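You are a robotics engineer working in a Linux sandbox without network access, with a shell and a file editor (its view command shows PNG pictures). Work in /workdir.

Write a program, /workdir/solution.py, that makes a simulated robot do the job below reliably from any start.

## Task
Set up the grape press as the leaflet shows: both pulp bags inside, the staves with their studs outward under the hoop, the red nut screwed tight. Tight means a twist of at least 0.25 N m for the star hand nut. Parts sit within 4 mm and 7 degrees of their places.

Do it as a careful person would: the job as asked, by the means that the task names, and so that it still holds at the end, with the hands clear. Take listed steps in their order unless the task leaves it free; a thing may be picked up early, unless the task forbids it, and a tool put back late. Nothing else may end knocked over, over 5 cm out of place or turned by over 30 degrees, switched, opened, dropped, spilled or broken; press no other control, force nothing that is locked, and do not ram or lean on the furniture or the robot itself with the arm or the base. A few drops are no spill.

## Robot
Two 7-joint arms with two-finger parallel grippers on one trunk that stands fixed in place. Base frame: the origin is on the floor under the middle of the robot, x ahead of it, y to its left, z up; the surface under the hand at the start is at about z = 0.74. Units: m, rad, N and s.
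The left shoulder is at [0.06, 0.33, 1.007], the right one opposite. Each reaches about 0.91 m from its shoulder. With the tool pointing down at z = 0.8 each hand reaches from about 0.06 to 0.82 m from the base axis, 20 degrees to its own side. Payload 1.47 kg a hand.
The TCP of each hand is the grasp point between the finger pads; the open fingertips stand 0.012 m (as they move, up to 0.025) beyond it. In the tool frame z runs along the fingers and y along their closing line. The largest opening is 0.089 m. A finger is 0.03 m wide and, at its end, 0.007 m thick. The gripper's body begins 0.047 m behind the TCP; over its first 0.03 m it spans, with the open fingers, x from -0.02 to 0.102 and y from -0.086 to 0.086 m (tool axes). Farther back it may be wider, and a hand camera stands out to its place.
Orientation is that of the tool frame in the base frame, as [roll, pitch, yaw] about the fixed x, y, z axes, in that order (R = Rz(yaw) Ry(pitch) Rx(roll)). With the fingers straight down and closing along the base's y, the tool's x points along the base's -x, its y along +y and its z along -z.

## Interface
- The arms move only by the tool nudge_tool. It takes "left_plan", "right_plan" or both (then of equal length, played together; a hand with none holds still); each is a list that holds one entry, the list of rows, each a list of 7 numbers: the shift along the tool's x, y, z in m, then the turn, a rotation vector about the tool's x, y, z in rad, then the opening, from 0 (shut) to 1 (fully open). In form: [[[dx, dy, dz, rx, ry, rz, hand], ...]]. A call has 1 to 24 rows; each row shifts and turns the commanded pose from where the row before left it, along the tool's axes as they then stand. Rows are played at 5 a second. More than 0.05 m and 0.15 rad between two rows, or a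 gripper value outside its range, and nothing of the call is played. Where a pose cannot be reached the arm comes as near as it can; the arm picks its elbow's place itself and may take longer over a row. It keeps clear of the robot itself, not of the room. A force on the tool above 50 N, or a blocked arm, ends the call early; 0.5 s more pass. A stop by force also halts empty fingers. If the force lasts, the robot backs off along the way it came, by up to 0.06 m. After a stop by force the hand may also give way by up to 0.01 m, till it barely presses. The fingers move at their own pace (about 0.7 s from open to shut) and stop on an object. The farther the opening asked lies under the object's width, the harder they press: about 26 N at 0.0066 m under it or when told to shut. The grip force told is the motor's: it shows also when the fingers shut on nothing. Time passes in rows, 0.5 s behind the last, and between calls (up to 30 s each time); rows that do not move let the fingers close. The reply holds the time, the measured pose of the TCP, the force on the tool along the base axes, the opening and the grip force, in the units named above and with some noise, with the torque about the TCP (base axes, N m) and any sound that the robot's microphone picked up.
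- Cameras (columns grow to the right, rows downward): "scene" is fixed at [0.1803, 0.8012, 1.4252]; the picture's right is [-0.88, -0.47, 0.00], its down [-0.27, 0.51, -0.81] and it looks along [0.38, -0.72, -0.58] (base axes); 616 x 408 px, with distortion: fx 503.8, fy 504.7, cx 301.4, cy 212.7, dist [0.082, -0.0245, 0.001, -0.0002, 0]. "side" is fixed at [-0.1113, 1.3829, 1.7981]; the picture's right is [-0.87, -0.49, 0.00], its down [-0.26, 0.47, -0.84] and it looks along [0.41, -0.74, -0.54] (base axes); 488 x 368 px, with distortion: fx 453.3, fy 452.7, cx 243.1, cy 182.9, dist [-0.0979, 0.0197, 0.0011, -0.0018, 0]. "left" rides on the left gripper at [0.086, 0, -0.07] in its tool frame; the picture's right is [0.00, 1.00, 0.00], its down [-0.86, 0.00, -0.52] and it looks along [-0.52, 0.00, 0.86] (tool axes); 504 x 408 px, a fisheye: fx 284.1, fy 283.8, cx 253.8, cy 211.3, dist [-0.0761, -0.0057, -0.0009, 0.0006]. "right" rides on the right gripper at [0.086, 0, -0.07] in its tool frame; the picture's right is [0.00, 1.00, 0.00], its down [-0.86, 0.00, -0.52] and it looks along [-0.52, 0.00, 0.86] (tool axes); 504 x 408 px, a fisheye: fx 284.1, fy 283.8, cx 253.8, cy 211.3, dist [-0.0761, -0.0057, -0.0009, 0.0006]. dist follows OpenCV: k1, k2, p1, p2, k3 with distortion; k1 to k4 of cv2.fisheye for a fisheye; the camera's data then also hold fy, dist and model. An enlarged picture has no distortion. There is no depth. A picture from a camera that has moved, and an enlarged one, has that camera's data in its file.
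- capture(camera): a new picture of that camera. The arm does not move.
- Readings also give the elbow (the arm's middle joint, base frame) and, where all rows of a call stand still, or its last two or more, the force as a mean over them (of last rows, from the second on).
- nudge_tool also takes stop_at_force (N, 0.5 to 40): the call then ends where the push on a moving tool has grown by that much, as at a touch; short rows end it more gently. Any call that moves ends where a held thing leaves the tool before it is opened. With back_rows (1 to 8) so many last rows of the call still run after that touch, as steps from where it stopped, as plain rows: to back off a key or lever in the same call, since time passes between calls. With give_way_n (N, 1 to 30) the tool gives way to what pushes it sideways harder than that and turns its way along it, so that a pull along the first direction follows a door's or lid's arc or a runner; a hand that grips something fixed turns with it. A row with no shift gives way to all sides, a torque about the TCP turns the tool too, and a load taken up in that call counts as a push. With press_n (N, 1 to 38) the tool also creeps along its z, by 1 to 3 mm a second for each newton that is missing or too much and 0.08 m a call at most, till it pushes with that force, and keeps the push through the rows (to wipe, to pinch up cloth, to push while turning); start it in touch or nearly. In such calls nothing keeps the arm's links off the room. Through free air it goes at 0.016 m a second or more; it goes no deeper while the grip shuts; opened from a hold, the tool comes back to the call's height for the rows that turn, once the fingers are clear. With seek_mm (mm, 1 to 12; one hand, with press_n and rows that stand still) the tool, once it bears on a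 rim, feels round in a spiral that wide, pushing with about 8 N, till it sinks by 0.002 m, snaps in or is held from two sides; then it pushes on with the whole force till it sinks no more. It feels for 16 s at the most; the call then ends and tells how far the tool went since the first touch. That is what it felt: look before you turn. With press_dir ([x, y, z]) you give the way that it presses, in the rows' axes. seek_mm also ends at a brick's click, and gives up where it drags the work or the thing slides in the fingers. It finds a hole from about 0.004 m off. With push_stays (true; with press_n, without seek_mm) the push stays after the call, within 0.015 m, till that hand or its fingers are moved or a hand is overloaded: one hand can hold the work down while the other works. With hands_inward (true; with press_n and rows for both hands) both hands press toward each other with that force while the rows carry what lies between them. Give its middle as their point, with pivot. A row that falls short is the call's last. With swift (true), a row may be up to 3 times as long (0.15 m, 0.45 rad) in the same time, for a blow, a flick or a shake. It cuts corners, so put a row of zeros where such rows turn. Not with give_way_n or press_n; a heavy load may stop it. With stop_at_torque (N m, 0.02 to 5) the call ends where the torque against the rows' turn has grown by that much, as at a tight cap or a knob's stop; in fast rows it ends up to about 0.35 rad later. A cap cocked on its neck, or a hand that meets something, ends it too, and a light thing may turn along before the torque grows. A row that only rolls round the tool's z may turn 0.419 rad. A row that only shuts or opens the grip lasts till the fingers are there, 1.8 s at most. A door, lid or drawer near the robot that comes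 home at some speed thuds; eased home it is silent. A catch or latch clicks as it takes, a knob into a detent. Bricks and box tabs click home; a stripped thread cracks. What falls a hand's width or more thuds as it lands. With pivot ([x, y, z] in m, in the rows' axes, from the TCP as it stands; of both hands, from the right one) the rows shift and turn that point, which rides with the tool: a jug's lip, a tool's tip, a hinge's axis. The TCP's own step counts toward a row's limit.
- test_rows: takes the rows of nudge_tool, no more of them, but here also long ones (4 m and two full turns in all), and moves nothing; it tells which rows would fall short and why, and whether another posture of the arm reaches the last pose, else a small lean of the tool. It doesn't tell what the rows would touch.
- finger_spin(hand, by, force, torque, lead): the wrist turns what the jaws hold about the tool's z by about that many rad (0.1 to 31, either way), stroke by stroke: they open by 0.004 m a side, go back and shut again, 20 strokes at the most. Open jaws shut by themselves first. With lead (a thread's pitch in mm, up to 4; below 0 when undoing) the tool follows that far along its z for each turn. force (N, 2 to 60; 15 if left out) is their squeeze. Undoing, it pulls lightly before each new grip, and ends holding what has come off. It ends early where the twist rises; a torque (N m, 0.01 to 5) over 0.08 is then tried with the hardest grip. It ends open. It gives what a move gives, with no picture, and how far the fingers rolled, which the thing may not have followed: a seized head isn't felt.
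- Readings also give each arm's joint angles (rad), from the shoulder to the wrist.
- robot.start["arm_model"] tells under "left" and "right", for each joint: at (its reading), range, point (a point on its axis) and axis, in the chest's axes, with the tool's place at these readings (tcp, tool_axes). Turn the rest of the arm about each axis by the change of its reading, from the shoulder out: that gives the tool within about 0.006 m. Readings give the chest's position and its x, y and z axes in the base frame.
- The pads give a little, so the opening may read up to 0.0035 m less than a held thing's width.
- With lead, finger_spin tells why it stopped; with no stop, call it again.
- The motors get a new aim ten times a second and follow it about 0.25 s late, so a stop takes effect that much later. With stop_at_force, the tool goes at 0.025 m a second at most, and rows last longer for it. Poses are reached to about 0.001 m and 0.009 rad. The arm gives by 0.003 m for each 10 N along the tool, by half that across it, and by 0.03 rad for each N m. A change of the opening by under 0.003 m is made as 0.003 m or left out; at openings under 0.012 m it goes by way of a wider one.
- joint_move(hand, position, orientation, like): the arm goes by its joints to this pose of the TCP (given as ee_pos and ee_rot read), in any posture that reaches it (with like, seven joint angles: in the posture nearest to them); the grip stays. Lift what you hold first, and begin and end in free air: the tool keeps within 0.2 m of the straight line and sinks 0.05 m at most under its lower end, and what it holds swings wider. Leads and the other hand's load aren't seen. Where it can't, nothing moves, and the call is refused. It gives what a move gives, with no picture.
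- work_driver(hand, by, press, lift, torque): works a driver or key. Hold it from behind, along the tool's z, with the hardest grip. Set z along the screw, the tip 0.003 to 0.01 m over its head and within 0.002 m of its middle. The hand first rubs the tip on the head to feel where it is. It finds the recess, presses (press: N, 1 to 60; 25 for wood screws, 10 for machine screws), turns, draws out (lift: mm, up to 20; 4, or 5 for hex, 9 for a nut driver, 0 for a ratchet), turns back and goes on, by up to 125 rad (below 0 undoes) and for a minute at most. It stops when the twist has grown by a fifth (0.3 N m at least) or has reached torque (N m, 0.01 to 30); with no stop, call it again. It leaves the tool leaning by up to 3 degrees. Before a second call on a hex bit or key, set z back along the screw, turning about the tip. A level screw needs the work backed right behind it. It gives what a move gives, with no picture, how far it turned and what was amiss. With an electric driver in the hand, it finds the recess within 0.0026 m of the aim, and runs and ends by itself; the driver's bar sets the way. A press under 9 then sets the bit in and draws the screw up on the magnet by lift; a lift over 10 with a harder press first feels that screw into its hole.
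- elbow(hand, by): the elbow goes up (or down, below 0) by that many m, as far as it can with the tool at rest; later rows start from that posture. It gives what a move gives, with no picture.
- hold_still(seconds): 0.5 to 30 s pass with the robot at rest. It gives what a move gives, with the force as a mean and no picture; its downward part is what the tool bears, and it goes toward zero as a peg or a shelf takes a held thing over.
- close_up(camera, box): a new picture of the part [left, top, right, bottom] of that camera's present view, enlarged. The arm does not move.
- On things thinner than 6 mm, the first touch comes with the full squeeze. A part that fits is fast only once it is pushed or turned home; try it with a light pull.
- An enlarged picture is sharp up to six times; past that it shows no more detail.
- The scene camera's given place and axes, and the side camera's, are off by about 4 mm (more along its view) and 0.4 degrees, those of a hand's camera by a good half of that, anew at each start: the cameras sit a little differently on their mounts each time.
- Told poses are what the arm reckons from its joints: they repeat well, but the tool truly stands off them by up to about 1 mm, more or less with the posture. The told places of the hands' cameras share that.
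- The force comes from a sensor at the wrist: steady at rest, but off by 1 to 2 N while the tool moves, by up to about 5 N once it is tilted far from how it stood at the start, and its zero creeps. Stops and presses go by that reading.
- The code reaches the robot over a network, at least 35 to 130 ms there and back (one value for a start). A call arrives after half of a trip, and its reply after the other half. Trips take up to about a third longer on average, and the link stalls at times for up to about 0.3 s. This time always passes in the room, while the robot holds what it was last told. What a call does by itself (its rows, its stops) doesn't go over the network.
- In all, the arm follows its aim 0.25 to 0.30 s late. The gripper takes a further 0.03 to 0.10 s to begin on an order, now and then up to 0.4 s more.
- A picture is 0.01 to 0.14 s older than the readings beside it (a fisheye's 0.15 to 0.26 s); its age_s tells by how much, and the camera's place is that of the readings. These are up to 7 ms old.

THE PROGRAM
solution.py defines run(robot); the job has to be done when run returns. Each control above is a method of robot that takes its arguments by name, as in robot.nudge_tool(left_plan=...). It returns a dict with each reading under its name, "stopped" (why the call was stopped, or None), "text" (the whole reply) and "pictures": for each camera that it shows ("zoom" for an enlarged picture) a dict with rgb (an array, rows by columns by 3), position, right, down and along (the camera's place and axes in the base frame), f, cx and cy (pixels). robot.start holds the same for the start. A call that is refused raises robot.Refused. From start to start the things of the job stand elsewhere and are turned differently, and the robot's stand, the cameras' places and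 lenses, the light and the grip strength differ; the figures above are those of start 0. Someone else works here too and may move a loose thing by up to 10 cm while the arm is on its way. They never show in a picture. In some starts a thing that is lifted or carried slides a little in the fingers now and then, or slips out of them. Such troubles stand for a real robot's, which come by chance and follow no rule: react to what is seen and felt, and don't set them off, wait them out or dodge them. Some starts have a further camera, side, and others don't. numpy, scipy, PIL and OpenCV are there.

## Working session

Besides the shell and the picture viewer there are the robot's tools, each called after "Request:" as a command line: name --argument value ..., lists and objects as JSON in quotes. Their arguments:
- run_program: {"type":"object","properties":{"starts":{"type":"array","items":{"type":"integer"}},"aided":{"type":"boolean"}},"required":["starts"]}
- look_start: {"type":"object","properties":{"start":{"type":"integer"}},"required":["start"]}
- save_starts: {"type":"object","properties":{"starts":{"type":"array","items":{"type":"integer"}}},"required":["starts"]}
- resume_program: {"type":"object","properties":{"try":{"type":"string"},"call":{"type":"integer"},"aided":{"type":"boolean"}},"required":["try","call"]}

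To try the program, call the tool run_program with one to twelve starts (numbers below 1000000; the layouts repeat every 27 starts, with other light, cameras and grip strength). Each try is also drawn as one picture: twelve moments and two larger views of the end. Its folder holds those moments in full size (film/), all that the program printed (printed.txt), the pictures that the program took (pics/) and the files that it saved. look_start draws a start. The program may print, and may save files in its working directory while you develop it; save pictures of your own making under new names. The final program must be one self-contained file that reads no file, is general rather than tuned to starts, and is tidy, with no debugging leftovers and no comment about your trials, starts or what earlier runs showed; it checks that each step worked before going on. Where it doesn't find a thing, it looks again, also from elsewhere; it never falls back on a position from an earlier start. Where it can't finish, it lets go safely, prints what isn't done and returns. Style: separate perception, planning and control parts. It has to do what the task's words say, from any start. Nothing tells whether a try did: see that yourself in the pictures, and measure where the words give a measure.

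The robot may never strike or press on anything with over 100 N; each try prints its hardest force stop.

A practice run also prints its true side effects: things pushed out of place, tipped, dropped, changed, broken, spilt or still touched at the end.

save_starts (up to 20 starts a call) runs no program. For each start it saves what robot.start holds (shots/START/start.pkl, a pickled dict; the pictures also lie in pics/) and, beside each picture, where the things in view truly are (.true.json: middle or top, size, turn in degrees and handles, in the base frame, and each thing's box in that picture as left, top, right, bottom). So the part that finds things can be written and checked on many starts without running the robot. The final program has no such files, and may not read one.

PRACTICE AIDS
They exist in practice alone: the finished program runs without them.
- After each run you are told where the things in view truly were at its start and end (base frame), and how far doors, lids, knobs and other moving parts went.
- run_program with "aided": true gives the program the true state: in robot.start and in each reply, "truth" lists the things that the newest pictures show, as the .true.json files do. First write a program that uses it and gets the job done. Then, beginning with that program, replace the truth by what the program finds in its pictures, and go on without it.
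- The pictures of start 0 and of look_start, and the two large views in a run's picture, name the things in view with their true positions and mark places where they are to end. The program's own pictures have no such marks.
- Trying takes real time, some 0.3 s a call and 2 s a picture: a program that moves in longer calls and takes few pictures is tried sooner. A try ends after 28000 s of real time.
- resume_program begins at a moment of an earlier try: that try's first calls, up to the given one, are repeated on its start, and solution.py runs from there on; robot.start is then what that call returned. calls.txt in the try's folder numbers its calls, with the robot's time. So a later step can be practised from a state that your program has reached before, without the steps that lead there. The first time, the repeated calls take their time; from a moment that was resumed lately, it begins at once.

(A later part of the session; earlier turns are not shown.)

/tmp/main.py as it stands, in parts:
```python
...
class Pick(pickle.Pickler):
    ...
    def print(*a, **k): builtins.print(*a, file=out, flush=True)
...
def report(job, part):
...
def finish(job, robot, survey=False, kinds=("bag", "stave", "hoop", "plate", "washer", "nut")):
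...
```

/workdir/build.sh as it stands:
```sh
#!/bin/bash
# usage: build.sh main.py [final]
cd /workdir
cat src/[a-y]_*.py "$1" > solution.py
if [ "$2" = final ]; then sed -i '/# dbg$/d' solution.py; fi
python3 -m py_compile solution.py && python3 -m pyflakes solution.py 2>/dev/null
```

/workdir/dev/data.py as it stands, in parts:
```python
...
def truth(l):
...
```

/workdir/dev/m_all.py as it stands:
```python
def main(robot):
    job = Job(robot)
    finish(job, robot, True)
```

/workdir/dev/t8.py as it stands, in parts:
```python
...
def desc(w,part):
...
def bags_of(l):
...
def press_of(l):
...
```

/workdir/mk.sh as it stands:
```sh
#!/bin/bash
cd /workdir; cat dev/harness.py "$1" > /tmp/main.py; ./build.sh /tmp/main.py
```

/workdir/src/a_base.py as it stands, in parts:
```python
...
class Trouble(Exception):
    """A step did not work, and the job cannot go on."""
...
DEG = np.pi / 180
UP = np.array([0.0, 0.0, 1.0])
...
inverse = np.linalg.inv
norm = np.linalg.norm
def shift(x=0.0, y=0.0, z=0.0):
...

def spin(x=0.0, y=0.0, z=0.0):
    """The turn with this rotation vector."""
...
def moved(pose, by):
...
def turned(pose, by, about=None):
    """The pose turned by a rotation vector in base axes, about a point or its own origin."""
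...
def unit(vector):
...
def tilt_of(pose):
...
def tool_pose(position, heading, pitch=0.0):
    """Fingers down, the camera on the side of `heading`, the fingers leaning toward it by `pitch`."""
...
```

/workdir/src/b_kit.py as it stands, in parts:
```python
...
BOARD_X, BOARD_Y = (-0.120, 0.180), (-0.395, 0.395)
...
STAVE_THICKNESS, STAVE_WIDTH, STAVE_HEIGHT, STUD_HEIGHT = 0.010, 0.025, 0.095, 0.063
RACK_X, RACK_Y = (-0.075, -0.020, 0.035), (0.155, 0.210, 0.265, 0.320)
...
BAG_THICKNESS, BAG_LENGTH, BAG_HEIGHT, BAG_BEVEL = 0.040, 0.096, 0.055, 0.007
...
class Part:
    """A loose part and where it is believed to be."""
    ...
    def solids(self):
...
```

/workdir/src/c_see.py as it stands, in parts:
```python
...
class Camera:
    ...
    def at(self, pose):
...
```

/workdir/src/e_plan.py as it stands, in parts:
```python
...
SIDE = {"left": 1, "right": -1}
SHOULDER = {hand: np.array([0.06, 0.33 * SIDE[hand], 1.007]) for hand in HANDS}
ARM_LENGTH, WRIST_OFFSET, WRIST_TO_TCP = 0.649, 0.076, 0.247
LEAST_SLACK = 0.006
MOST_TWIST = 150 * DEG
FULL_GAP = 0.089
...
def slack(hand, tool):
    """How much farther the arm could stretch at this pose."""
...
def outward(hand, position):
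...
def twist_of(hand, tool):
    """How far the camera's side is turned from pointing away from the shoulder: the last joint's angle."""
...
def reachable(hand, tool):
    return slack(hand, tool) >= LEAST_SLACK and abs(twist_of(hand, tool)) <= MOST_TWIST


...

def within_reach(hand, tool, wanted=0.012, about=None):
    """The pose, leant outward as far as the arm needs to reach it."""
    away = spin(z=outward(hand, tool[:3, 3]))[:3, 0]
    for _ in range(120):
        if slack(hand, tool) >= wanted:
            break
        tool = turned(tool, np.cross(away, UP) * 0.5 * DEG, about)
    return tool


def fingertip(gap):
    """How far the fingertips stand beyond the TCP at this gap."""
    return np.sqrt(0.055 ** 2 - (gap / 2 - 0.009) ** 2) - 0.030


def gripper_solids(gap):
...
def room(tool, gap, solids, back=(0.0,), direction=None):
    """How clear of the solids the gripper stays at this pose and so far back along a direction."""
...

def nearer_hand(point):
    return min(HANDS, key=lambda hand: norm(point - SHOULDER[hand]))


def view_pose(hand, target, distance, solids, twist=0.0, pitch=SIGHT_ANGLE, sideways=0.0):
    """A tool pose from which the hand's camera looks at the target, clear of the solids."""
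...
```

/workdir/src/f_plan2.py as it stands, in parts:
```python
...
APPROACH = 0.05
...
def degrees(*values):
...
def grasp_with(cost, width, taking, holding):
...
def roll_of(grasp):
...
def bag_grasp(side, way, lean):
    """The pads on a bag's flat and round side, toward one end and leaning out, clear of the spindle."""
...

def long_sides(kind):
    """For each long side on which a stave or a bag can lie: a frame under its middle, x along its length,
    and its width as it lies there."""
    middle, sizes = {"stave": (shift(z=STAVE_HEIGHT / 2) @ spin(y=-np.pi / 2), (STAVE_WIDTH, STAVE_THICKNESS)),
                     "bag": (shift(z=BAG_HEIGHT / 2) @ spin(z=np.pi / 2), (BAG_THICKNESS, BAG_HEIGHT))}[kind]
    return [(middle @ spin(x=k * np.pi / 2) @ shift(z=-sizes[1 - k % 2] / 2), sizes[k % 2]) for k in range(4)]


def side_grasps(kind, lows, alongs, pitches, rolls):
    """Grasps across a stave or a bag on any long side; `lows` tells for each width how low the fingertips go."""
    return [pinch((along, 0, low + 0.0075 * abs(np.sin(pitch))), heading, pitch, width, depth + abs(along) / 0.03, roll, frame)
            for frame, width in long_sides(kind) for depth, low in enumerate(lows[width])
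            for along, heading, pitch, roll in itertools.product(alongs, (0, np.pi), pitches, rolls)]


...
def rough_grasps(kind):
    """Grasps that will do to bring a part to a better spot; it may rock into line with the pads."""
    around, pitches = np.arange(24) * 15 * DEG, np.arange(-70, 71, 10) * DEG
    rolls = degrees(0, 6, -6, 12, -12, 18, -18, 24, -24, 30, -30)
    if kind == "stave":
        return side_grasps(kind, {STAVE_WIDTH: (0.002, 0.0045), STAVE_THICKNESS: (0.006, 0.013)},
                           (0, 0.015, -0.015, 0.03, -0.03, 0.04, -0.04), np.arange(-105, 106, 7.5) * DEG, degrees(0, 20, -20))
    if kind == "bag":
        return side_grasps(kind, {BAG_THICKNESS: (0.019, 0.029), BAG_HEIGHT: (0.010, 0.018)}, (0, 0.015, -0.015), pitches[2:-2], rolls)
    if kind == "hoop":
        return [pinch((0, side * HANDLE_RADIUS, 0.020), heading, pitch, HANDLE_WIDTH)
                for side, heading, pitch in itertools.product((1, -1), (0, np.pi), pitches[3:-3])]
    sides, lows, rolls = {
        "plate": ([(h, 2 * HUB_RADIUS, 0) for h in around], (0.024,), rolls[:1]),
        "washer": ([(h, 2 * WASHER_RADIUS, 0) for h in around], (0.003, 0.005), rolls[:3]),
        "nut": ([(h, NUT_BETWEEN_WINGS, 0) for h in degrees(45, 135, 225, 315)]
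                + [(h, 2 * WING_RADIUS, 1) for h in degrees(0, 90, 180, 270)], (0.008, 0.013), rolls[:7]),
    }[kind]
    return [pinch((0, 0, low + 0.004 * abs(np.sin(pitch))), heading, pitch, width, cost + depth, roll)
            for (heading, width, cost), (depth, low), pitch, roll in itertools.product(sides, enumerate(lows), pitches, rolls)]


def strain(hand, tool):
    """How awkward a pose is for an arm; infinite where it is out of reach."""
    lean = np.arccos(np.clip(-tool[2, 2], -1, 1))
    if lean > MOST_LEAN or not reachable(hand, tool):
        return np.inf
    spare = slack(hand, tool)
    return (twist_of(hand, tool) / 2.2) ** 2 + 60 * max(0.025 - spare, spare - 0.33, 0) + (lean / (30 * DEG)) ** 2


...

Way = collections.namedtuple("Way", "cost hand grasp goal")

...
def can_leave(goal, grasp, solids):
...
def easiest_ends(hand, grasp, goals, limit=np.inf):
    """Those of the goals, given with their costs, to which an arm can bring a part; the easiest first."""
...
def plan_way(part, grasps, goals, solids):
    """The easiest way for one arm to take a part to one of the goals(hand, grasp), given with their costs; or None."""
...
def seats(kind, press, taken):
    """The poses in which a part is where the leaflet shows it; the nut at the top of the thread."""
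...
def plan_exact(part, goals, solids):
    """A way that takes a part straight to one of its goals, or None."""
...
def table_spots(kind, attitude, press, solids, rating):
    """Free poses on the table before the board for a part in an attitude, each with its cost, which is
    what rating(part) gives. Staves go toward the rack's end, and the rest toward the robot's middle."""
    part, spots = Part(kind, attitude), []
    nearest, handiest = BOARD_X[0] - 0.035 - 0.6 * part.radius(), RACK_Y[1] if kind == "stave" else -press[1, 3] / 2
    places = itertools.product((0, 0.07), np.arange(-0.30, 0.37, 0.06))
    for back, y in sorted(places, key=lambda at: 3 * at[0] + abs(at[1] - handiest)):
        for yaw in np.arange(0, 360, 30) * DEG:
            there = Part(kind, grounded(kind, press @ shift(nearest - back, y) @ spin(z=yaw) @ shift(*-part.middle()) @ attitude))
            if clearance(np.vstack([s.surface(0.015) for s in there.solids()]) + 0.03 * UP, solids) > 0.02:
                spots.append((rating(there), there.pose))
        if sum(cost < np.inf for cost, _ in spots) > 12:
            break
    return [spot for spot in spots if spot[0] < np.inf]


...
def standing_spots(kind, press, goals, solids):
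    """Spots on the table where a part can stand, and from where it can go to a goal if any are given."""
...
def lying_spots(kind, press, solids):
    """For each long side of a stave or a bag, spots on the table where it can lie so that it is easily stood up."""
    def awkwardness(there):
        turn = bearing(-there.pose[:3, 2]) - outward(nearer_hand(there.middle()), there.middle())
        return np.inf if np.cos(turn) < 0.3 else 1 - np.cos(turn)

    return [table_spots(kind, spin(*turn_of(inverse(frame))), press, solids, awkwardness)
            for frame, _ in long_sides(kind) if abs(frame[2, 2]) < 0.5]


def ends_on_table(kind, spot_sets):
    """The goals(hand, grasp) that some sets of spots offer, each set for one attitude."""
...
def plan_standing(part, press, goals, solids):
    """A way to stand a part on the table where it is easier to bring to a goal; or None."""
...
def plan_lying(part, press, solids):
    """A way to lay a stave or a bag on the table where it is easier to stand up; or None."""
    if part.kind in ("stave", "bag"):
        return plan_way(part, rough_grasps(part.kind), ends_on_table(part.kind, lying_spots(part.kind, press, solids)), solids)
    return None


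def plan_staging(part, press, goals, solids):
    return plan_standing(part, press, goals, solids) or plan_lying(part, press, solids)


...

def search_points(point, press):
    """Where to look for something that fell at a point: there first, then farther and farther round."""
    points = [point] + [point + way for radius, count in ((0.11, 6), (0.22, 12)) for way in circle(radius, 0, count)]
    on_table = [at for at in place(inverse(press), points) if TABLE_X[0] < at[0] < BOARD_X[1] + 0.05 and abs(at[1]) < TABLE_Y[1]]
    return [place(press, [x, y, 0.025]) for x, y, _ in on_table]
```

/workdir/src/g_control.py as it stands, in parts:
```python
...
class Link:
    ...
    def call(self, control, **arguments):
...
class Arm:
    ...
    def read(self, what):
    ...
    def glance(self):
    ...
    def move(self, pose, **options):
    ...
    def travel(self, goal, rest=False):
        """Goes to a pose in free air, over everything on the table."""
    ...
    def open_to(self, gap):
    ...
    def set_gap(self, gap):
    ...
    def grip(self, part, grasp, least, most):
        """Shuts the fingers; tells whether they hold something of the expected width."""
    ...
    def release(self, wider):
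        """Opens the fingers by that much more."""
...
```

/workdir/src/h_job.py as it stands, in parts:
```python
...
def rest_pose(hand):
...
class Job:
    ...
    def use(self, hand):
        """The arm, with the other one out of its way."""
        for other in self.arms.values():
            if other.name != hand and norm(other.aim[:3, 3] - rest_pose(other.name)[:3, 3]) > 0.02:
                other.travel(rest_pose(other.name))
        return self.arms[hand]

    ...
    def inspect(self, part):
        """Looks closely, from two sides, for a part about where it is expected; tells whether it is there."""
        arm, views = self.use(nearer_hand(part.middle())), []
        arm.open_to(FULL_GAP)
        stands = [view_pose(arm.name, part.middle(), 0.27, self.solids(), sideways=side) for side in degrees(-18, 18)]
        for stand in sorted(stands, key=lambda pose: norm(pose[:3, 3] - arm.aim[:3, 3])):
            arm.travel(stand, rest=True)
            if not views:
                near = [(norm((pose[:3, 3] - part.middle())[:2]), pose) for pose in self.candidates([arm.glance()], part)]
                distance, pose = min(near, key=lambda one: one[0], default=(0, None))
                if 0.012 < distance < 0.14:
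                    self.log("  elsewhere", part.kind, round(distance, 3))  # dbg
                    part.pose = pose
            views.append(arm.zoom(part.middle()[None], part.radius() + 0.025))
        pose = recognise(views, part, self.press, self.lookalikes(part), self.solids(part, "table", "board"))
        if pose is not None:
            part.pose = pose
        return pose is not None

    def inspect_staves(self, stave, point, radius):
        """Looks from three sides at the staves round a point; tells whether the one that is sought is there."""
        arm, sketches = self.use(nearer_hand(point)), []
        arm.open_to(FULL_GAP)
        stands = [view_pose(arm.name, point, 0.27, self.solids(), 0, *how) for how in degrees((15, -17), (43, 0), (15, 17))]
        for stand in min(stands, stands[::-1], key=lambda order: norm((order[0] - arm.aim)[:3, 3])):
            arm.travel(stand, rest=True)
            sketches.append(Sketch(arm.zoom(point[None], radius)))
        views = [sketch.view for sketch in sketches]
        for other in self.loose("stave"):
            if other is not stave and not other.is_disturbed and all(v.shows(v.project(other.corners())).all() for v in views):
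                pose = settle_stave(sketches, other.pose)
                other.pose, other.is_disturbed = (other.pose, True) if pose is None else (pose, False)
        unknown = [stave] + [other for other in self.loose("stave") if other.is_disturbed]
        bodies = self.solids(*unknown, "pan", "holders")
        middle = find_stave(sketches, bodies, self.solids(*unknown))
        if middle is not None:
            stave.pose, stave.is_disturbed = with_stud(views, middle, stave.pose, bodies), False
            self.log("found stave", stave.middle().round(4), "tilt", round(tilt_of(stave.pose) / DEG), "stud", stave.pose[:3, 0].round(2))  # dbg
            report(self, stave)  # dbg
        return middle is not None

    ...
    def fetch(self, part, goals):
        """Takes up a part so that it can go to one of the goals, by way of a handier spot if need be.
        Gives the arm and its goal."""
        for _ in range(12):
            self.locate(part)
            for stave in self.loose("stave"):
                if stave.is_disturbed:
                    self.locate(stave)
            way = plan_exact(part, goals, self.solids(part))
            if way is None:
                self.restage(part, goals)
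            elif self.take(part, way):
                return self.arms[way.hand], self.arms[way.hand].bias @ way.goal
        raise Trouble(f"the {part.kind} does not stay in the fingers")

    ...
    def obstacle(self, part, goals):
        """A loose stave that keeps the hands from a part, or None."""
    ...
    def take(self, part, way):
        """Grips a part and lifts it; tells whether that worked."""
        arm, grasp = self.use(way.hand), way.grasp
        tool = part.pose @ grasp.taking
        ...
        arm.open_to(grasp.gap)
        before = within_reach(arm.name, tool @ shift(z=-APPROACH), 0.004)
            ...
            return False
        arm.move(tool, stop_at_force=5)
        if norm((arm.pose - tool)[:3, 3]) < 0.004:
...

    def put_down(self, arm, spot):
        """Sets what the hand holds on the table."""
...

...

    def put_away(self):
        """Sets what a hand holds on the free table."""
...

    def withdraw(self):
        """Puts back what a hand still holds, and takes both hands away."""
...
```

```bash
cd /workdir && cat > dev/ed.py <<'E'
def sub(f,a,b,n=1):
    s=open(f).read(); assert s.count(a)>=1,(f,a); open(f,'w').write(s.replace(a,b) if n==0 else s.replace(a,b,n))
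def cut(f,a,b,new=''):
    s=open(f).read(); i=s.index(a); j=s.index(b,i) if b else len(s); open(f,'w').write(s[:i]+new+s[j:])
J,P,F,G,K='src/h_job.py','src/e_plan.py','src/f_plan2.py','src/g_control.py','src/b_kit.py'
E
python3 - <<'E'
exec(open('dev/ed.py').read())
sub(P,'LEAST_SLACK = 0.006','LEAST_SLACK, MOST_SLACK = 0.006, 0.45')
sub(P,'return slack(hand, tool) >= LEAST_SLACK and abs','return LEAST_SLACK <= slack(hand, tool) <= MOST_SLACK and abs')
cut(P,'def within_reach','def fingertip','''def within_reach(hand, tool, wanted=0.012, about=None):
    """The pose, leant outward or inward as far as the arm needs to reach it."""
    away = spin(z=outward(hand, tool[:3, 3]))[:3, 0]
    for _ in range(120):
        spare = slack(hand, tool)
        if wanted <= spare <= MOST_SLACK:
            break
        tool = turned(tool, np.cross(away, UP) * np.sign(wanted - spare) * 0.5 * DEG, about)
    return tool


''')
sub(F,'60 * max(0.025 - spare, spare - 0.33, 0)','max(60 * (0.025 - spare), 25 * (spare - 0.31), 0)')
sub(F,'''def search_points(point, press):''','''def three_stands(point, solids):
    """A hand, and three tool poses from which it sees what lies round a point from well apart."""
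    choices = [(hand, [view_pose(hand, point, 0.27, solids, 0, *how) for how in degrees((pitch, -17), (between, 0), (pitch, 17))])
               for hand in HANDS for pitch, between in ((15, 43), (22, -6)) if hand == nearer_hand(point) or abs(point[1]) < 0.1]
    return min(choices, key=lambda choice: (max(slack(choice[0], stand) for stand in choice[1]) > 0.38,
                                            choice[0] != nearer_hand(point)))


def search_points(point, press):''')
sub(J,'''        arm, sketches = self.use(nearer_hand(point)), []
        arm.open_to(FULL_GAP)
        stands = [view_pose(arm.name, point, 0.27, self.solids(), 0, *how) for how in degrees((15, -17), (43, 0), (15, 17))]
''','''        hand, stands = three_stands(point, self.solids())
        arm, sketches = self.use(hand), []
        arm.open_to(FULL_GAP)
''')
sub(F,'''RACK_Y[1] if kind == "stave" else -press[1, 3] / 2''','''0.14 * (kind == "stave") - press[1, 3] / 2''')
sub(F,'Staves go toward the rack\'s end, and the rest toward the robot\'s middle.','Spots toward the robot\'s middle come first; for staves, a little toward the rack.')
# handover
sub(F,'Way = collections.namedtuple("Way", "cost hand grasp goal")','''# `taker`, if any, is the grasp and the tool pose with which the other hand takes the part at the goal.
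Way = collections.namedtuple("Way", "cost hand grasp goal taker", defaults=[None])''')
sub(F,'(0, 0.015, -0.015), pitches[2:-2], rolls)','\n                           (0, 0.015, -0.015, 0.025, -0.025), pitches[2:-2], rolls)')
sub(F,'(0.010, 0.018)}, \n','(0.010, 0.018)},\n')
cut(F,'def plan_staging','def three_stands','''def meetings(hand, grasp, press, solids):
    """Where a bag that is held by its top and its bottom can pass to the other hand, both tools leaning alike:
    (cost, the bag's pose, the other hand's grasp and its tool pose)."""
    giver, found = [s.at(grasp.holding) for s in gripper_solids(grasp.width)], []
    middle = shift(BOARD_X[0] - 0.08, 0, 0.13)
    for flip, side, way in itertools.product((np.eye(4), shift(z=BAG_HEIGHT) @ spin(x=np.pi)), (1, -1), (1, -1)):
        other = bag_grasp(side, way, 20 * DEG)
        tool = flip @ other.taking
        down, across = unit(grasp.holding[:3, 2] + tool[:3, 2]), unit(grasp.holding[:3, 2] - tool[:3, 2]) * SIDE[hand]
        turn = Rotation.from_matrix([np.cross(across, down), -across, -down]).as_rotvec()
        pose = shift(*(press @ middle)[:3, 3] * (1, 0, 1)) @ spin(*turn) @ shift(z=-BAG_HEIGHT / 2)
        cost = strain(other_hand(hand), pose @ tool)
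        if cost < np.inf and tool[1, 3] * grasp.holding[1, 3] < 0:
            spare = room(tool, other.gap, giver, (0, APPROACH))
            if spare > 0.012 and min(room(pose @ t, FULL_GAP, solids) for t in (tool, grasp.holding)) > 0.01:
                found.append((cost + 200 * (0.03 - spare), pose, (other, pose @ tool)))
    return sorted(found, key=lambda meeting: meeting[0])


def plan_handover(part, press, solids):
    """A way to turn a bag that lies on its side upright between the two hands; or None."""
    if part.kind != "bag":
        return None
    grasps = [grasp for grasp in rough_grasps("bag") if grasp.width == BAG_HEIGHT and roll_of(grasp) < 8 * DEG]
    way = plan_way(part, grasps, lambda hand, grasp: [m[:2] for m in meetings(hand, grasp, press, solids)], solids)
    return way and way._replace(taker=next(taker for _, pose, taker in meetings(way.hand, way.grasp, press, solids)
                                           if np.allclose(pose, way.goal)))


def plan_staging(part, press, goals, solids):
    """The next move that brings a part nearer to standing handily on the free table; or None."""
    return plan_standing(part, press, goals, solids) or plan_handover(part, press, solids) or plan_lying(part, press, solids)


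def plan_leaving(kind, hand, grasp, press, goals, solids):
    """A free spot on the table for a part that is in the hand, standing if it can be; or None."""
    for spot_sets in ([standing_spots(kind, press, goals, solids)], lying_spots(kind, press, solids)):
        for _, spot in easiest_ends(hand, grasp, ends_on_table(kind, spot_sets)(hand, grasp)):
            if can_leave(spot, grasp, solids):
                return spot
    return None


''')
sub(F,'''    if part.kind in ("stave", "bag"):
        return plan_way(part, rough_grasps(part.kind), ends_on_table(part.kind, lying_spots(part.kind, press, solids)), solids)
    return None
''','''    return plan_way(part, rough_grasps(part.kind), ends_on_table(part.kind, lying_spots(part.kind, press, solids)), solids)
''')
sub(F,'''            for frame, _ in long_sides(kind) if abs(frame[2, 2]) < 0.5]''','''            for frame, _ in SIDES.get(kind, ()) if abs(frame[2, 2]) < 0.5]''')
cut(F,'def long_sides','def side_grasps','''def four_sides(middle, width, height):
    """The four ways to lie that turns about a frame's x give a part: for each a frame under the part's middle,
    and its width along that frame's y."""
    return [(middle @ spin(x=k * np.pi / 2) @ shift(z=-(height, width)[k % 2] / 2), (width, height)[k % 2]) for k in range(4)]


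SIDES = {"stave": four_sides(shift(z=STAVE_HEIGHT / 2) @ spin(y=-np.pi / 2), STAVE_WIDTH, STAVE_THICKNESS),
         "bag": four_sides(shift(z=BAG_HEIGHT / 2) @ spin(z=np.pi / 2), BAG_THICKNESS, BAG_HEIGHT)}


''')
sub(F,'for frame, width in long_sides(kind) for','for frame, width in SIDES[kind] for')
sub(P,'def nearer_hand(point):','''def other_hand(hand):
    return HANDS[1 - HANDS.index(hand)]


def nearer_hand(point):''')
sub(J,'''        for other in self.arms.values():
            if other.name != hand and norm(other.aim[:3, 3] - rest_pose(other.name)[:3, 3]) > 0.02:
                other.travel(rest_pose(other.name))
''','''        other = self.arms[other_hand(hand)]
        if norm((other.aim - rest_pose(other.name))[:3, 3]) > 0.02:
            other.travel(rest_pose(other.name))
''')
sub(J,'''        if self.take(part, way):
            self.put_down(self.arms[way.hand], way.goal)
''','''        if not self.take(part, way):
            return
        if way.taker is None:
            self.put_down(self.arms[way.hand], way.goal)
        else:
            self.hand_over(self.arms[way.hand], way.goal, *way.taker)
            self.put_away(goals)

    def hand_over(self, giver, meeting, grasp, tool):
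        """Lets the other hand take what one holds; where that fails, the first one keeps it."""
        taker, before = self.arms[other_hand(giver.name)], tool @ shift(z=-2 * APPROACH)
        giver.travel(meeting @ giver.grasp)
        taker.open_to(grasp.gap)
        taker.travel(before, rest=True)
        taker.glance()  # dbg
        if self.close_on(taker, giver.held, grasp, tool):
            self.link.call("capture", camera="scene")  # dbg
            giver.release(0.016)
            giver.move(giver.aim @ shift(z=-2 * APPROACH))
            self.use(taker.name)
        else:
            taker.move(before)
            self.use(giver.name)
''')
cut(J,'        arm.move(tool, stop_at_force=5)','    def put_down(','''        if self.close_on(arm, part, grasp, tool):
            arm.move(within_reach(arm.name, moved(arm.aim, 0.03 * UP), 0.004))
            return True
        part.is_disturbed = True
        part.missed_from.append(tool)
        arm.move(before)
        return False

    @staticmethod
    def close_on(arm, part, grasp, tool):
        """Goes the last stretch to a part and grips it; tells whether the fingers hold it."""
        arm.move(tool, stop_at_force=5)
        if norm((arm.pose - tool)[:3, 3]) < 0.004:
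            holding, play = grasp.holding.copy(), min(0.008, 0.4 * grasp.width)
            holding[:3, 3] += holding[:3, :3] @ ((inverse(tool) @ arm.pose)[:3, 3] * (1, 0, 1))
            if arm.grip(part, holding, grasp.width - play, grasp.width + play + 0.03 * np.sin(roll_of(grasp))):
                return True
            arm.set_gap(grasp.gap)
        print("   missed", ((arm.pose - tool)[:3, 3] * 1000).round(1), arm.force)  # dbg
        return False

''')
cut(J,'    def put_away(self):','    def withdraw(self','''    def put_away(self, goals=()):
        """Sets what a hand holds on the free table, where it is handy for some goals."""
        for arm in self.arms.values():
            if arm.held is not None:
                grasp = grasp_with(0, arm.gap, arm.grasp, arm.grasp)
                spot = plan_leaving(arm.held.kind, arm.name, grasp, self.press, goals, self.solids(arm.held))
                if spot is None:
                    raise Trouble(f"there is no room to put the {arm.held.kind} down")
                self.put_down(arm, spot)

''')
sub(J,'''                if 0.012 < distance < 0.14:''','''                if pose is not None and distance < 0.14 and (distance > 0.012 or part.is_disturbed):''')
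sub(J,'''            part.pose = pose
        return pose is not None

    def inspect_staves''','''            part.pose, part.is_disturbed = pose, False
            report(self, part)  # dbg
        return pose is not None

    def inspect_staves''')
E
./mk.sh dev/m_all.py; cat > dev/t22.py <<'E'
from t8 import *
for l in (0,5,13,7,22,24,25):
    press=press_of(l); rack=[Part('stave',press@shift(x,y,0)@spin(z=np.pi)) for x in RACK_X for y in RACK_Y]
    T=[t for t in truth(l)['things'] if 'bag' in t['name']]; B=[b for b,_ in bags_of(l)]
    for b,t in zip(B,T):
        if t['tilt']>45: b.pose=shift(*t['centre'])@spin(z=(t['yaw']+90)*DEG)@spin(y=(90 if l==5 else -90)*DEG)@shift(z=-.0275)
    job=object.__new__(Job); job.press=press; job.parts=rack+B; job.clutter=[]; G=seats('bag',press,[])
    for b,t in zip(B,T):
        r=[]; t0=time.time()
        for k in range(4):
            w=plan_exact(b,G,job.solids(b))
            if w: r.append('E'); break
            w=plan_staging(b,press,G,job.solids(b)); p=b
            if not w: p=job.obstacle(b,G); w=p and plan_staging(p,press,[],job.solids(p))
            if not w: r.append('NONE'); break
            r.append(p.kind+' '+desc(w,p)+f' gap{w.grasp.gap*1000:.0f} tilt{tilt_of(w.goal)/DEG:.0f}'); p.pose=w.goal
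            if w.taker: r.append(f'TAKER lean{np.arccos(-w.taker[1][2,2])/DEG:.0f} tw{twist_of(other_hand(w.hand),w.taker[1])/DEG:.0f}'); b.pose=plan_leaving('bag',other_hand(w.hand),w.taker[0],press,G,job.solids(b))
        print(l,t['tilt'],round(time.time()-t0),' | '.join(r))
E
cd dev; python3 t22.py
```

```text
0 75 9 bag left c9.0 w0.055 lean10 roll0 sl0.110->lean47 sl0.331 tw60 gap78 tilt133 | TAKER lean47 tw-34 | E
0 0 0 E
5 90 6 bag left c7.2 w0.055 lean10 roll0 sl0.073->lean47 sl0.323 tw20 gap78 tilt133 | TAKER lean47 tw-45 | E
5 0 2 bag left c4.0 w0.040 lean21 roll6 sl0.013->lean20 sl0.189 tw-12 gap61 tilt0 | E
13 90 10 NONE
13 0 0 E
7 0 0 E
7 0 4 bag left c4.7 w0.040 lean10 roll0 sl0.033->lean10 sl0.245 tw6 gap50 tilt0 | E
22 0 1 bag left c4.7 w0.040 lean16 roll12 sl0.008->lean10 sl0.260 tw6 gap61 tilt0 | E
22 0 2 bag left c2.4 w0.040 lean0 roll0 sl0.021->lean0 sl0.153 tw-15 gap61 tilt0 | E
24 0 0 E
24 0 3 bag left c5.3 w0.040 lean21 roll6 sl0.026->lean20 sl0.298 tw10 gap61 tilt0 | E
25 0 17 stave left c0.4 w0.010 lean0 roll0 sl0.081->lean0 sl0.250 tw-2 gap27 tilt0 | E
25 0 0 E
```

```bash
cd /workdir/dev; cat > t23.py <<'E'
from t8 import *
for l in (0,5,13):
    for t in truth(l)['things']:
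        if 'bag' in t['name'] and t['tilt']>45:
            c=np.array(t['centre']); print(l,c,t['yaw'],t['tilt'],t.get('size'),'dist',norm((c-SHOULDER['left'])[:2]).round(3),'bearing',(outward('left',c)/DEG).round())
            for d in (0,.02,.04,.05):
                for z in (.75,.77):
                    p=c*(1,1,0)+d*spin(z=outward('left',c))[:3,0]+z*UP
                    tl=within_reach('left',tool_pose(p,outward('left',c))@shift(z=-.025),.004,p); print('  ',d,z,round(np.arccos(-tl[2,2])/DEG),end='')
            print()
print(sorted(glob.glob('../runs/015*')))
E
python3 t23.py
```

```text
0 [0.598 0.419 0.766] -168.0 75 [0.096, 0.04, 0.055] dist 0.545 bearing 9.0
   0 0.75 0   0 0.77 0   0.02 0.75 0   0.02 0.77 0   0.04 0.75 0   0.04 0.77 0   0.05 0.75 0   0.05 0.77 0
5 [0.777 0.381 0.76 ] 0.0 90 [0.096, 0.04, 0.055] dist 0.719 bearing 4.0
   0 0.75 0   0 0.77 0   0.02 0.75 4   0.02 0.77 4   0.04 0.75 8   0.04 0.77 8   0.05 0.75 10   0.05 0.77 10
13 [0.896 0.288 0.76 ] 84.0 90 [0.096, 0.04, 0.055] dist 0.837 bearing -3.0
   0 0.75 28   0 0.77 27   0.02 0.75 34   0.02 0.77 34   0.04 0.75 43   0.04 0.77 42   0.05 0.75 50   0.05 0.77 47
['../runs/015_start54', '../runs/015_start55', '../runs/015_start59', '../runs/015_start62', '../runs/015_start67', '../runs/015_start69', '../runs/015_start70', '../runs/015_start77']
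```

```bash
cd /workdir && cat > dev/m_g.py <<'E'
def main(robot):
    finish(Job(robot), robot, True, ("bag",))
E
./mk.sh dev/m_g.py
```

```text
(no output)
```

Request:
run_program --starts '[27,32,52]' --aided true

```text
start 27: the program ran to its end; ended at 155 s after 84 calls; force stops 0; side effects: none; picture: runs/029_start27/film.png
truly, at the start (base frame, m): grape press pan middle [0.595, -0.02, 0.831], turned -90.0 degrees; grape pulp bag middle [0.598, 0.419, 0.766], turned -168.0 degrees; grape pulp bag middle [0.732, 0.145, 0.779], turned -90.0 degrees; press stave middle [0.526, 0.3, 0.799], turned -90.0 degrees; press stave middle [0.526, 0.245, 0.799], turned -90.0 degrees; press stave middle [0.526, 0.19, 0.799], turned -90.0 degrees; press stave middle [0.526, 0.135, 0.799], turned -90.0 degrees; press stave middle [0.581, 0.3, 0.799], turned -90.0 degrees; press stave middle [0.581, 0.245, 0.799], turned -90.0 degrees; press stave middle [0.581, 0.19, 0.799], turned -90.0 degrees; press stave middle [0.581, 0.135, 0.799], turned -90.0 degrees; press stave middle [0.636, 0.3, 0.799], turned -90.0 degrees; press stave middle [0.636, 0.245, 0.799], turned -90.0 degrees; press stave middle [0.636, 0.19, 0.799], turned -90.0 degrees; press stave middle [0.636, 0.135, 0.799], turned -90.0 degrees; press hoop middle [0.57, -0.26, 0.778], turned -90.0 degrees
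truly, at the end (base frame, m): grape press pan middle [0.595, -0.02, 0.831], turned -90.0 degrees; grape pulp bag middle [0.576, -0.02, 0.805], turned 90.0 degrees; grape pulp bag middle [0.635, -0.02, 0.805], turned -91.0 degrees; press stave middle [0.526, 0.3, 0.799], turned -90.0 degrees; press stave middle [0.526, 0.245, 0.799], turned -90.0 degrees; press stave middle [0.526, 0.19, 0.799], turned -90.0 degrees; press stave middle [0.526, 0.135, 0.799], turned -90.0 degrees; press stave middle [0.581, 0.3, 0.799], turned -90.0 degrees; press stave middle [0.581, 0.245, 0.799], turned -90.0 degrees; press stave middle [0.581, 0.19, 0.799], turned -90.0 degrees; press stave middle [0.581, 0.135, 0.799], turned -90.0 degrees; press stave middle [0.636, 0.3, 0.799], turned -90.0 degrees; press stave middle [0.636, 0.245, 0.799], turned -90.0 degrees; press stave middle [0.636, 0.19, 0.799], turned -90.0 degrees; press stave middle [0.636, 0.135, 0.799], turned -90.0 degrees; press hoop middle [0.57, -0.26, 0.778], turned -90.0 degrees
== checkpoint bag call 82 t 148.8
ALL DONE ('bag',)

start 32: the program ran to its end; ended at 461 s after 215 calls; force stops 0; side effects: child tee was pushed out of place; picture: runs/029_start32/film.png
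truly, at the start (base frame, m): grape press pan middle [0.645, -0.07, 0.831], turned -90.0 degrees; grape pulp bag middle [0.777, 0.381, 0.76], turned 0.0 degrees; grape pulp bag middle [0.782, 0.095, 0.779], turned -90.0 degrees; press stave middle [0.576, 0.25, 0.799], turned -90.0 degrees; press stave middle [0.576, 0.195, 0.799], turned -90.0 degrees; press stave middle [0.576, 0.14, 0.799], turned -90.0 degrees; press stave middle [0.576, 0.085, 0.799], turned -90.0 degrees; press stave middle [0.631, 0.25, 0.799], turned -90.0 degrees; press stave middle [0.631, 0.195, 0.799], turned -90.0 degrees; press stave middle [0.631, 0.14, 0.799], turned -90.0 degrees; press stave middle [0.631, 0.085, 0.799], turned -90.0 degrees; press stave middle [0.686, 0.25, 0.799], turned -90.0 degrees; press stave middle [0.686, 0.195, 0.799], turned -90.0 degrees; press stave middle [0.686, 0.14, 0.799], turned -90.0 degrees; press stave middle [0.686, 0.085, 0.799], turned -90.0 degrees; press hoop middle [0.62, -0.31, 0.778], turned -90.0 degrees
truly, at the end (base frame, m): grape press pan middle [0.645, -0.07, 0.831], turned -90.0 degrees; grape pulp bag middle [0.513, -0.02, 0.775], turned 78.0 degrees; grape pulp bag middle [0.685, -0.07, 0.805], turned -91.0 degrees; press stave middle [0.569, 0.246, 0.8], turned -89.0 degrees; press stave middle [0.576, 0.195, 0.799], turned -90.0 degrees; press stave middle [0.57, 0.141, 0.799], turned -90.0 degrees; press stave middle [0.576, 0.085, 0.799], turned -90.0 degrees; press stave middle [0.625, 0.249, 0.799], turned -90.0 degrees; press stave middle [0.631, 0.195, 0.799], turned -90.0 degrees; press stave middle [0.631, 0.14, 0.799], turned -90.0 degrees; press stave middle [0.631, 0.085, 0.799], turned -90.0 degrees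; press stave middle [0.686, 0.25, 0.799], turned -90.0 degrees; press stave middle [0.686, 0.195, 0.799], turned -90.0 degrees; press stave middle [0.686, 0.14, 0.799], turned -90.0 degrees; press stave middle [0.686, 0.085, 0.799], turned -90.0 degrees; press hoop middle [0.62, -0.31, 0.778], turned -90.0 degrees
== checkpoint trouble call 211 t 459.4
TROUBLE Trouble('the bag does not stay in the fingers')

start 52: the program ran to its end; ended at 232 s after 107 calls; force stops 0; side effects: none; picture: runs/029_start52/film.png
truly, at the start (base frame, m): grape press pan middle [0.645, -0.07, 0.831], turned -90.0 degrees; grape pulp bag middle [0.736, 0.229, 0.779], turned 99.0 degrees; grape pulp bag middle [0.804, -0.044, 0.779], turned 75.0 degrees; press stave middle [0.576, 0.25, 0.799], turned -90.0 degrees; press stave middle [0.576, 0.195, 0.799], turned -90.0 degrees; press stave middle [0.576, 0.14, 0.799], turned -90.0 degrees; press stave middle [0.576, 0.085, 0.799], turned -90.0 degrees; press stave middle [0.631, 0.25, 0.799], turned -90.0 degrees; press stave middle [0.631, 0.195, 0.799], turned -90.0 degrees; press stave middle [0.631, 0.14, 0.799], turned -90.0 degrees; press stave middle [0.631, 0.085, 0.799], turned -90.0 degrees; press stave middle [0.686, 0.25, 0.799], turned -90.0 degrees; press stave middle [0.686, 0.195, 0.799], turned -90.0 degrees; press stave middle [0.686, 0.14, 0.799], turned -90.0 degrees; press stave middle [0.686, 0.085, 0.799], turned -90.0 degrees; press hoop middle [0.62, -0.31, 0.778], turned -90.0 degrees
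truly, at the end (base frame, m): grape press pan middle [0.645, -0.07, 0.831], turned -90.0 degrees; grape pulp bag middle [0.627, -0.07, 0.805], turned 90.0 degrees; grape pulp bag middle [0.685, -0.07, 0.805], turned -91.0 degrees; press stave middle [0.576, 0.25, 0.799], turned -90.0 degrees; press stave middle [0.576, 0.195, 0.799], turned -90.0 degrees; press stave middle [0.576, 0.14, 0.799], turned -90.0 degrees; press stave middle [0.576, 0.085, 0.799], turned -90.0 degrees; press stave middle [0.631, 0.25, 0.799], turned -90.0 degrees; press stave middle [0.631, 0.195, 0.799], turned -90.0 degrees; press stave middle [0.631, 0.14, 0.799], turned -90.0 degrees; press stave middle [0.631, 0.085, 0.799], turned -90.0 degrees; press stave middle [0.47, 0.105, 0.787], turned -30.0 degrees; press stave middle [0.686, 0.195, 0.799], turned -90.0 degrees; press stave middle [0.686, 0.14, 0.799], turned -90.0 degrees; press stave middle [0.686, 0.085, 0.799], turned -90.0 degrees; press hoop middle [0.62, -0.31, 0.778], turned -90.0 degrees
   elbow 0 56 15 1.799999999999983 [ 2.4  3.4 -0.2]
ALL DONE ('bag',)
```

```bash
cd /workdir; cat > dev/show.sh <<'E'
#!/bin/bash
for d in /workdir/runs/$1_start${2:-*}; do echo "--- $(basename $d)"; grep -v "spotted\|calibrated\|File\|^    [a-z]\|\^\^\|settle\|elbow 0\|boxes\|   stud\|Traceback\|^$" $d/dbg.txt | cut -c1-200; done
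E
chmod +x dev/show.sh; dev/show.sh 029
```

```text
--- 029_start27
== checkpoint survey call 23 t 40.4
   recognise bag [0.7326 0.1472 0.7523] yaw 0.0 tilt 0.0 mis 0.18
   TRUTH err [0.6 2.2 0.6] tilt 0 yaw -90.0
[49s #29] take bag left cost 1.5 w 0.04 0.061 roll 0 lean [20, 20] to [ 0.635 -0.018  0.778] 0
   again bag [-0.5 -1.2  0. ] [0. 0. 0.] mis 0.86
   grip bag 0.038 24.0 [0.1 0.4 0.1]
[70s #40]   lowered [0.2 0.3 0.3] [ 0.7 -0.2 -0.2] [ 0.02  0.   -0.02]
   again bag [ 0.5 -1.2  0. ] [ 0.   0.  -0.5] mis 0.44
[73s #44] placed True
   recognise bag [0.6066 0.3957 0.758 ] yaw -46.3 tilt 76.0 mis 0.85
   TRUTH err [ 3.2  2.5 -1.4] tilt 75 yaw -168.0
[82s #49] take bag left cost 18.5 w 0.04 0.061 roll 30 lean [44, 30] to [ 0.418 -0.019  0.74 ] 0
   again bag [ 0.1 -3.4  0. ] [-0.  -0.  -0.2] mis 1.22
   grip bag 0.0568 23.0 [-0.5  0.3  2.4]
[104s #57] put down [-0.0006  0.0012  0.0101] [ 0.1  0.2 -1.7]
[116s #63]   elsewhere bag 0.024
   recognise bag [ 0.4111 -0.0455  0.7395] yaw -105.5 tilt 0.0 mis 0.25
   TRUTH err [ 0.1  1.5 -0.3] tilt 0 yaw 165.0
[123s #67] take bag left cost 1.2 w 0.04 0.061 roll 0 lean [20, 20] to [ 0.577 -0.018  0.778] 0
   again bag [-0.  1. -0.] [-0.  -0.   0.6] mis 0.61
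   grip bag 0.0384 24.3 [-0.4  0.5  0.8]
[145s #78]   lowered [ 0.5 -0.  -0.2] [ 0.2  0.5 -0.1] [-0.06  0.05  0.02]
   again bag [-1.  -1.7 -0. ] [ 0.  -0.  -0.5] mis 0.73
[149s #82] placed True
== checkpoint bag call 82 t 148.8
ALL DONE ('bag',)
real 409 {'nudge_tool': 355, 'joint_move': 14, 'hold_still': 4, 'capture': 7, 'close_up': 17, 'elbow': 5}
--- 029_start32
== checkpoint survey call 24 t 40.4
   recognise bag [0.782  0.0946 0.7521] yaw -0.0 tilt 0.0 mis 0.25
   TRUTH err [ 0.  -0.4  0.4] tilt 0 yaw -90.0
[51s #31] take bag left cost 4.0 w 0.04 0.061 roll 6 lean [21, 20] to [ 0.467 -0.01   0.74 ] 0
   again bag [-0.4  0.6  0. ] [0.  0.  2.1] mis 0.84
   grip bag 0.0428 27.5 [0.2 0.3 0.4]
[74s #39] put down [-0.      0.0002  0.0024] [-0.4  0.7 -0.2]
[85s #45]   elsewhere bag 0.006
   recognise bag [ 0.4663 -0.0116  0.7409] yaw 59.3 tilt 0.0 mis 0.29
   TRUTH err [0.3 0.4 1.2] tilt 0 yaw -30.0
[92s #49] take bag left cost 1.1 w 0.04 0.061 roll 0 lean [20, 20] to [ 0.684 -0.07   0.778] 0
   again bag [-1.2 -0.3  0. ] [ 0.  -0.   0.3] mis 0.38
   grip bag 0.0381 28.1 [-0.5  0.8  0.4]
[115s #61]   lowered [0.3 0.4 1.5] [-0.1 -0.1  0.5] [ 0.08 -0.01  0.01]
   again bag [-0.1 -0.5  0. ] [ 0.  -0.  -0.6] mis 0.32
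[118s #65] placed True
   recognise bag [0.7768 0.3537 0.7534] yaw 153.4 tilt 85.2 mis 1.16
   TRUTH err [ 0.1 -0.1 -4.3] tilt 90 yaw 0.0
[126s #70] take bag left cost 7.1 w 0.055 0.078 roll 0 lean [5, 47] to [ 0.445 -0.018  0.901] 133
   again bag [-2.6  0.4  0. ] [ 0.  0. -0.] mis 0.76
   grip bag 0.0577 28.0 [-0.1  0.3  2.7]
   missed [  0.5 -12.9  12.8] [-0.8  0.4  0.4]
   STOP stopped in row 3 (left hand): the held thing left the tool; the commanded pose is now the measured one
   elbow 1 7 7 0.8999999999999773 [ 0.1  2.3 -0. ]
[176s #86] put down [-0.0141 -0.0016  0.0007] [-0.9  0.4  2.6]
[183s #90]   elsewhere bag 0.013
   recognise bag [0.4865 0.0228 0.7623] yaw 140.8 tilt 66.7 mis 0.76
   TRUTH err [-0.3 -0.2 -1.9] tilt 66 yaw 27.0
[192s #94] take bag right cost 8.3 w 0.04 0.061 roll 18 lean [46, 20] to [ 0.467 -0.01   0.74 ] 0
   again bag [ 0.8 -1.2 -0. ] [-0.   0.  -2.9] mis 1.13
   missed [-4.4  3.5  5.8] [0.  0.2 1.5]
[212s #102]   elsewhere bag 0.016
   recognise bag [0.4977 0.0134 0.762 ] yaw 143.7 tilt 66.6 mis 0.7
   TRUTH err [ 0.1  0.  -1.2] tilt 66 yaw 30.0
[221s #106] take bag right cost 8.2 w 0.04 0.061 roll 18 lean [47, 10] to [ 0.467 -0.01   0.74 ] 0
   again bag [ 0.8 -1.5 -0. ] [-0.   0.  -3.3] mis 1.14
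   missed [-4.2  4.6  6. ] [ 0.1 -0.1  1.6]
[240s #114]   elsewhere bag 0.014
   recognise bag [0.5068 0.0049 0.762 ] yaw 142.2 tilt 65.7 mis 0.75
   TRUTH err [-0.6  0.  -1.8] tilt 66 yaw 38.0
[250s #118] take bag right cost 7.7 w 0.04 0.061 roll 18 lean [47, 10] to [ 0.467 -0.01   0.74 ] 0
   again bag [ 1.5 -1.1  0. ] [-0.  -0.   0.1] mis 1.05
   missed [-5.1  4.9  8.1] [-0.2 -0.2  2.2]
[269s #126]   elsewhere bag 0.014
   recognise bag [ 0.5157 -0.0048  0.7632] yaw 137.8 tilt 68.1 mis 0.72
   TRUTH err [-0.6 -0.3 -2.7] tilt 66 yaw 43.0
[279s #130] take bag right cost 10.8 w 0.04 0.061 roll 24 lean [44, 0] to [ 0.467 -0.01   0.74 ] 0
   again bag [ 1.2 -2.3  0. ] [-0.  -0.  -2.3] mis 0.66
   missed [-7.7  9.2 12.8] [-0.1 -0.1  1.8]
[296s #137]   elsewhere bag 0.009
   recognise bag [ 0.5209 -0.0093  0.7631] yaw 131.4 tilt 66.1 mis 0.77
   TRUTH err [ 0.4 -0.9 -1.9] tilt 63 yaw 49.0
[306s #141] take bag right cost 8.1 w 0.04 0.061 roll 18 lean [48, 0] to [ 0.467 -0.01   0.74 ] 0
   again bag [ 1.4 -0.8  0. ] [0.  0.  0.5] mis 0.93
   missed [-4.6  3.9  6.8] [0.  0.3 1.6]
[328s #151]   elsewhere bag 0.019
   recognise bag [ 0.525  -0.0176  0.7565] yaw 134.0 tilt 49.1 mis 0.57
   TRUTH err [ 0.1 -0.6 -1.6] tilt 52 yaw 58.0
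[338s #155] take bag right cost 3.6 w 0.04 0.061 roll 6 lean [41, 10] to [ 0.467 -0.01   0.74 ] 0
   again bag [ 1.6 -0.6 -0. ] [-0.  -0.  -1.7] mis 0.76
   missed [-6.4  4.2 10.4] [-0.3  0.   1.6]
[350s #161]   elsewhere bag 0.009
   recognise bag [ 0.5327 -0.0181  0.7573] yaw 146.4 tilt 52.8 mis 0.78
   TRUTH err [ 0.1  0.1 -1.2] tilt 55 yaw 74.0
[354s #164] take bag right cost 4.0 w 0.04 0.061 roll 6 lean [45, 10] to [ 0.467 -0.01   0.74 ] 0
   again bag [ 1.3 -0.2 -0. ] [-0.  -0.  -1.9] mis 0.68
   missed [-12.    3.3  14.2] [-0.2  0.6  1.9]
[369s #170]   elsewhere bag 0.003
   recognise bag [ 0.5345 -0.0173  0.7575] yaw 148.9 tilt 53.9 mis 0.96
   TRUTH err [ 0.5  0.7 -0.5] tilt 55 yaw 78.0
[379s #174] take bag left cost 4.4 w 0.04 0.061 roll 6 lean [45, 10] to [ 0.467 -0.01   0.74 ] 0
   again bag [-0.1 -0.3 -0. ] [ 0.   0.  -0.4] mis 1.21
   missed [-14.    4.4  13.8] [-1.6  1.1  2.4]
[399s #183]   elsewhere bag 0.002
   recognise bag [ 0.5345 -0.0173  0.7573] yaw 149.2 tilt 52.7 mis 0.76
   TRUTH err [ 0.8  0.4 -0.2] tilt 54 yaw 78.0
[402s #186] take bag right cost 4.5 w 0.04 0.061 roll 6 lean [47, 0] to [ 0.467 -0.01   0.74 ] 0
   again bag [ 1.4 -0.7  0. ] [ 0.   0.  -0.5] mis 0.95
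   missed [-10.2  -0.4  12.3] [-0.6  0.2  2.3]
[417s #192]   elsewhere bag 0.001
   recognise bag [ 0.5345 -0.0174  0.7572] yaw 150.1 tilt 50.8 mis 0.74
   TRUTH err [ 0.3  0.1 -0.6] tilt 52 yaw 77.0
[426s #196] take bag left cost 4.8 w 0.04 0.061 roll 6 lean [50, 10] to [ 0.467 -0.01   0.74 ] 0
   again bag [ 0.2 -0.3  0. ] [0.  0.  0.8] mis 0.74
   missed [-13.4  -2.6  10.5] [-1.9  0.7  1.7]
[445s #204]   elsewhere bag 0.002
   recognise bag [ 0.5345 -0.0173  0.7574] yaw 149.1 tilt 51.3 mis 0.74
   TRUTH err [ 0.3  0.1 -0.6] tilt 51 yaw 77.0
[448s #207] take bag right cost 5.2 w 0.04 0.061 roll 6 lean [41, 20] to [ 0.467 -0.07   0.74 ] 0
   again bag [ 1. -1. -0.] [-0.  -0.  -0.3] mis 0.77
   missed [-0.7  2.2  4.9] [-1.2  0.3  2.2]
<run_path>.Trouble: the bag does not stay in the fingers
== checkpoint trouble call 211 t 459.4
TROUBLE Trouble('the bag does not stay in the fingers')
real 4253 {'nudge_tool': 3992, 'joint_move': 12, 'hold_still': 12, 'capture': 27, 'close_up': 70, 'elbow': 97}
--- 029_start52
== checkpoint survey call 24 t 42.4
   recognise bag [0.737  0.2285 0.7529] yaw -170.1 tilt 0.0 mis 0.34
   TRUTH err [ 1.  -0.5  1.2] tilt 0 yaw 99.0
[51s #30] take stave left cost 0.4 w 0.01 0.027 roll 0 lean [0, 0] to [0.471 0.11  0.74 ] 0
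   grip stave 0.0099 26.4 [-0.3 -0.1  0. ]
[91s #38] put down [-0.0002  0.0015  0.0002] [ 0.   0.  -0.1]
   recognise bag [0.737  0.2286 0.7527] yaw -170.6 tilt 0.0 mis 0.26
   TRUTH err [ 1.  -0.4  0.9] tilt 0 yaw 99.0
[113s #51] found stave [0.4734 0.1074 0.787 ] tilt 1 stud [-0.47 -0.88 -0.01]
   TRUTH err [ 1.5 -1.1 -0.1] tilt 1 yaw -30.0
[113s #51] take bag left cost 1.5 w 0.04 0.061 roll 0 lean [20, 20] to [ 0.627 -0.07   0.778] 0
   again bag [ 0.4 -1.   0. ] [ 0.   0.  -0.2] mis 0.89
   grip bag 0.0384 25.9 [ 0.2 -0.3 -0.4]
[142s #61]   lowered [ 0.7 -0.4  0.6] [ 0.   0.1 -0.1] [0.05 0.01 0.02]
   again bag [-0.3  0.1  0. ] [ 0.  -0.  -0.7] mis 0.68
[145s #65] placed True
[157s #69]   elsewhere bag 0.018
   recognise bag [ 0.8041 -0.0436  0.7515] yaw 166.0 tilt 0.0 mis 0.3
   TRUTH err [ 0.1  0.4 -0.2] tilt 0 yaw 75.0
[160s #72] take bag right cost 5.3 w 0.04 0.061 roll 6 lean [21, 20] to [ 0.469 -0.01   0.74 ] 0
   again bag [-0.5 -0.6  0. ] [-0.  -0.   2.3] mis 0.63
   grip bag 0.0416 25.6 [0.2 0.2 2.1]
[182s #80] put down [ 0.0002 -0.0005  0.0021] [-0.1  0.  -0.2]
[188s #84]   elsewhere bag 0.002
   recognise bag [ 0.4707 -0.0065  0.7395] yaw 90.0 tilt 0.0 mis 0.3
   TRUTH err [ 0.7  1.5 -0.2] tilt 0 yaw 0.0
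[196s #88] take bag left cost 1.2 w 0.04 0.061 roll 0 lean [20, 20] to [ 0.685 -0.07   0.778] 0
   again bag [ 1.3 -1.2  0. ] [ 0.   0.  -0.2] mis 0.83
   grip bag 0.0384 25.8 [-0.6  0.3  0.1]
[220s #100]   lowered [-0.8 -0.7 -0.5] [ 0.3 -0.8  0.1] [0.08 0.02 0.01]
   again bag [0.9 0.9 0. ] [-0.  -0.  -0.9] mis 0.79
[224s #104] placed True
== checkpoint bag call 104 t 223.9
ALL DONE ('bag',)
real 478 {'nudge_tool': 381, 'joint_move': 12, 'hold_still': 5, 'capture': 11, 'close_up': 25, 'elbow': 9}
```

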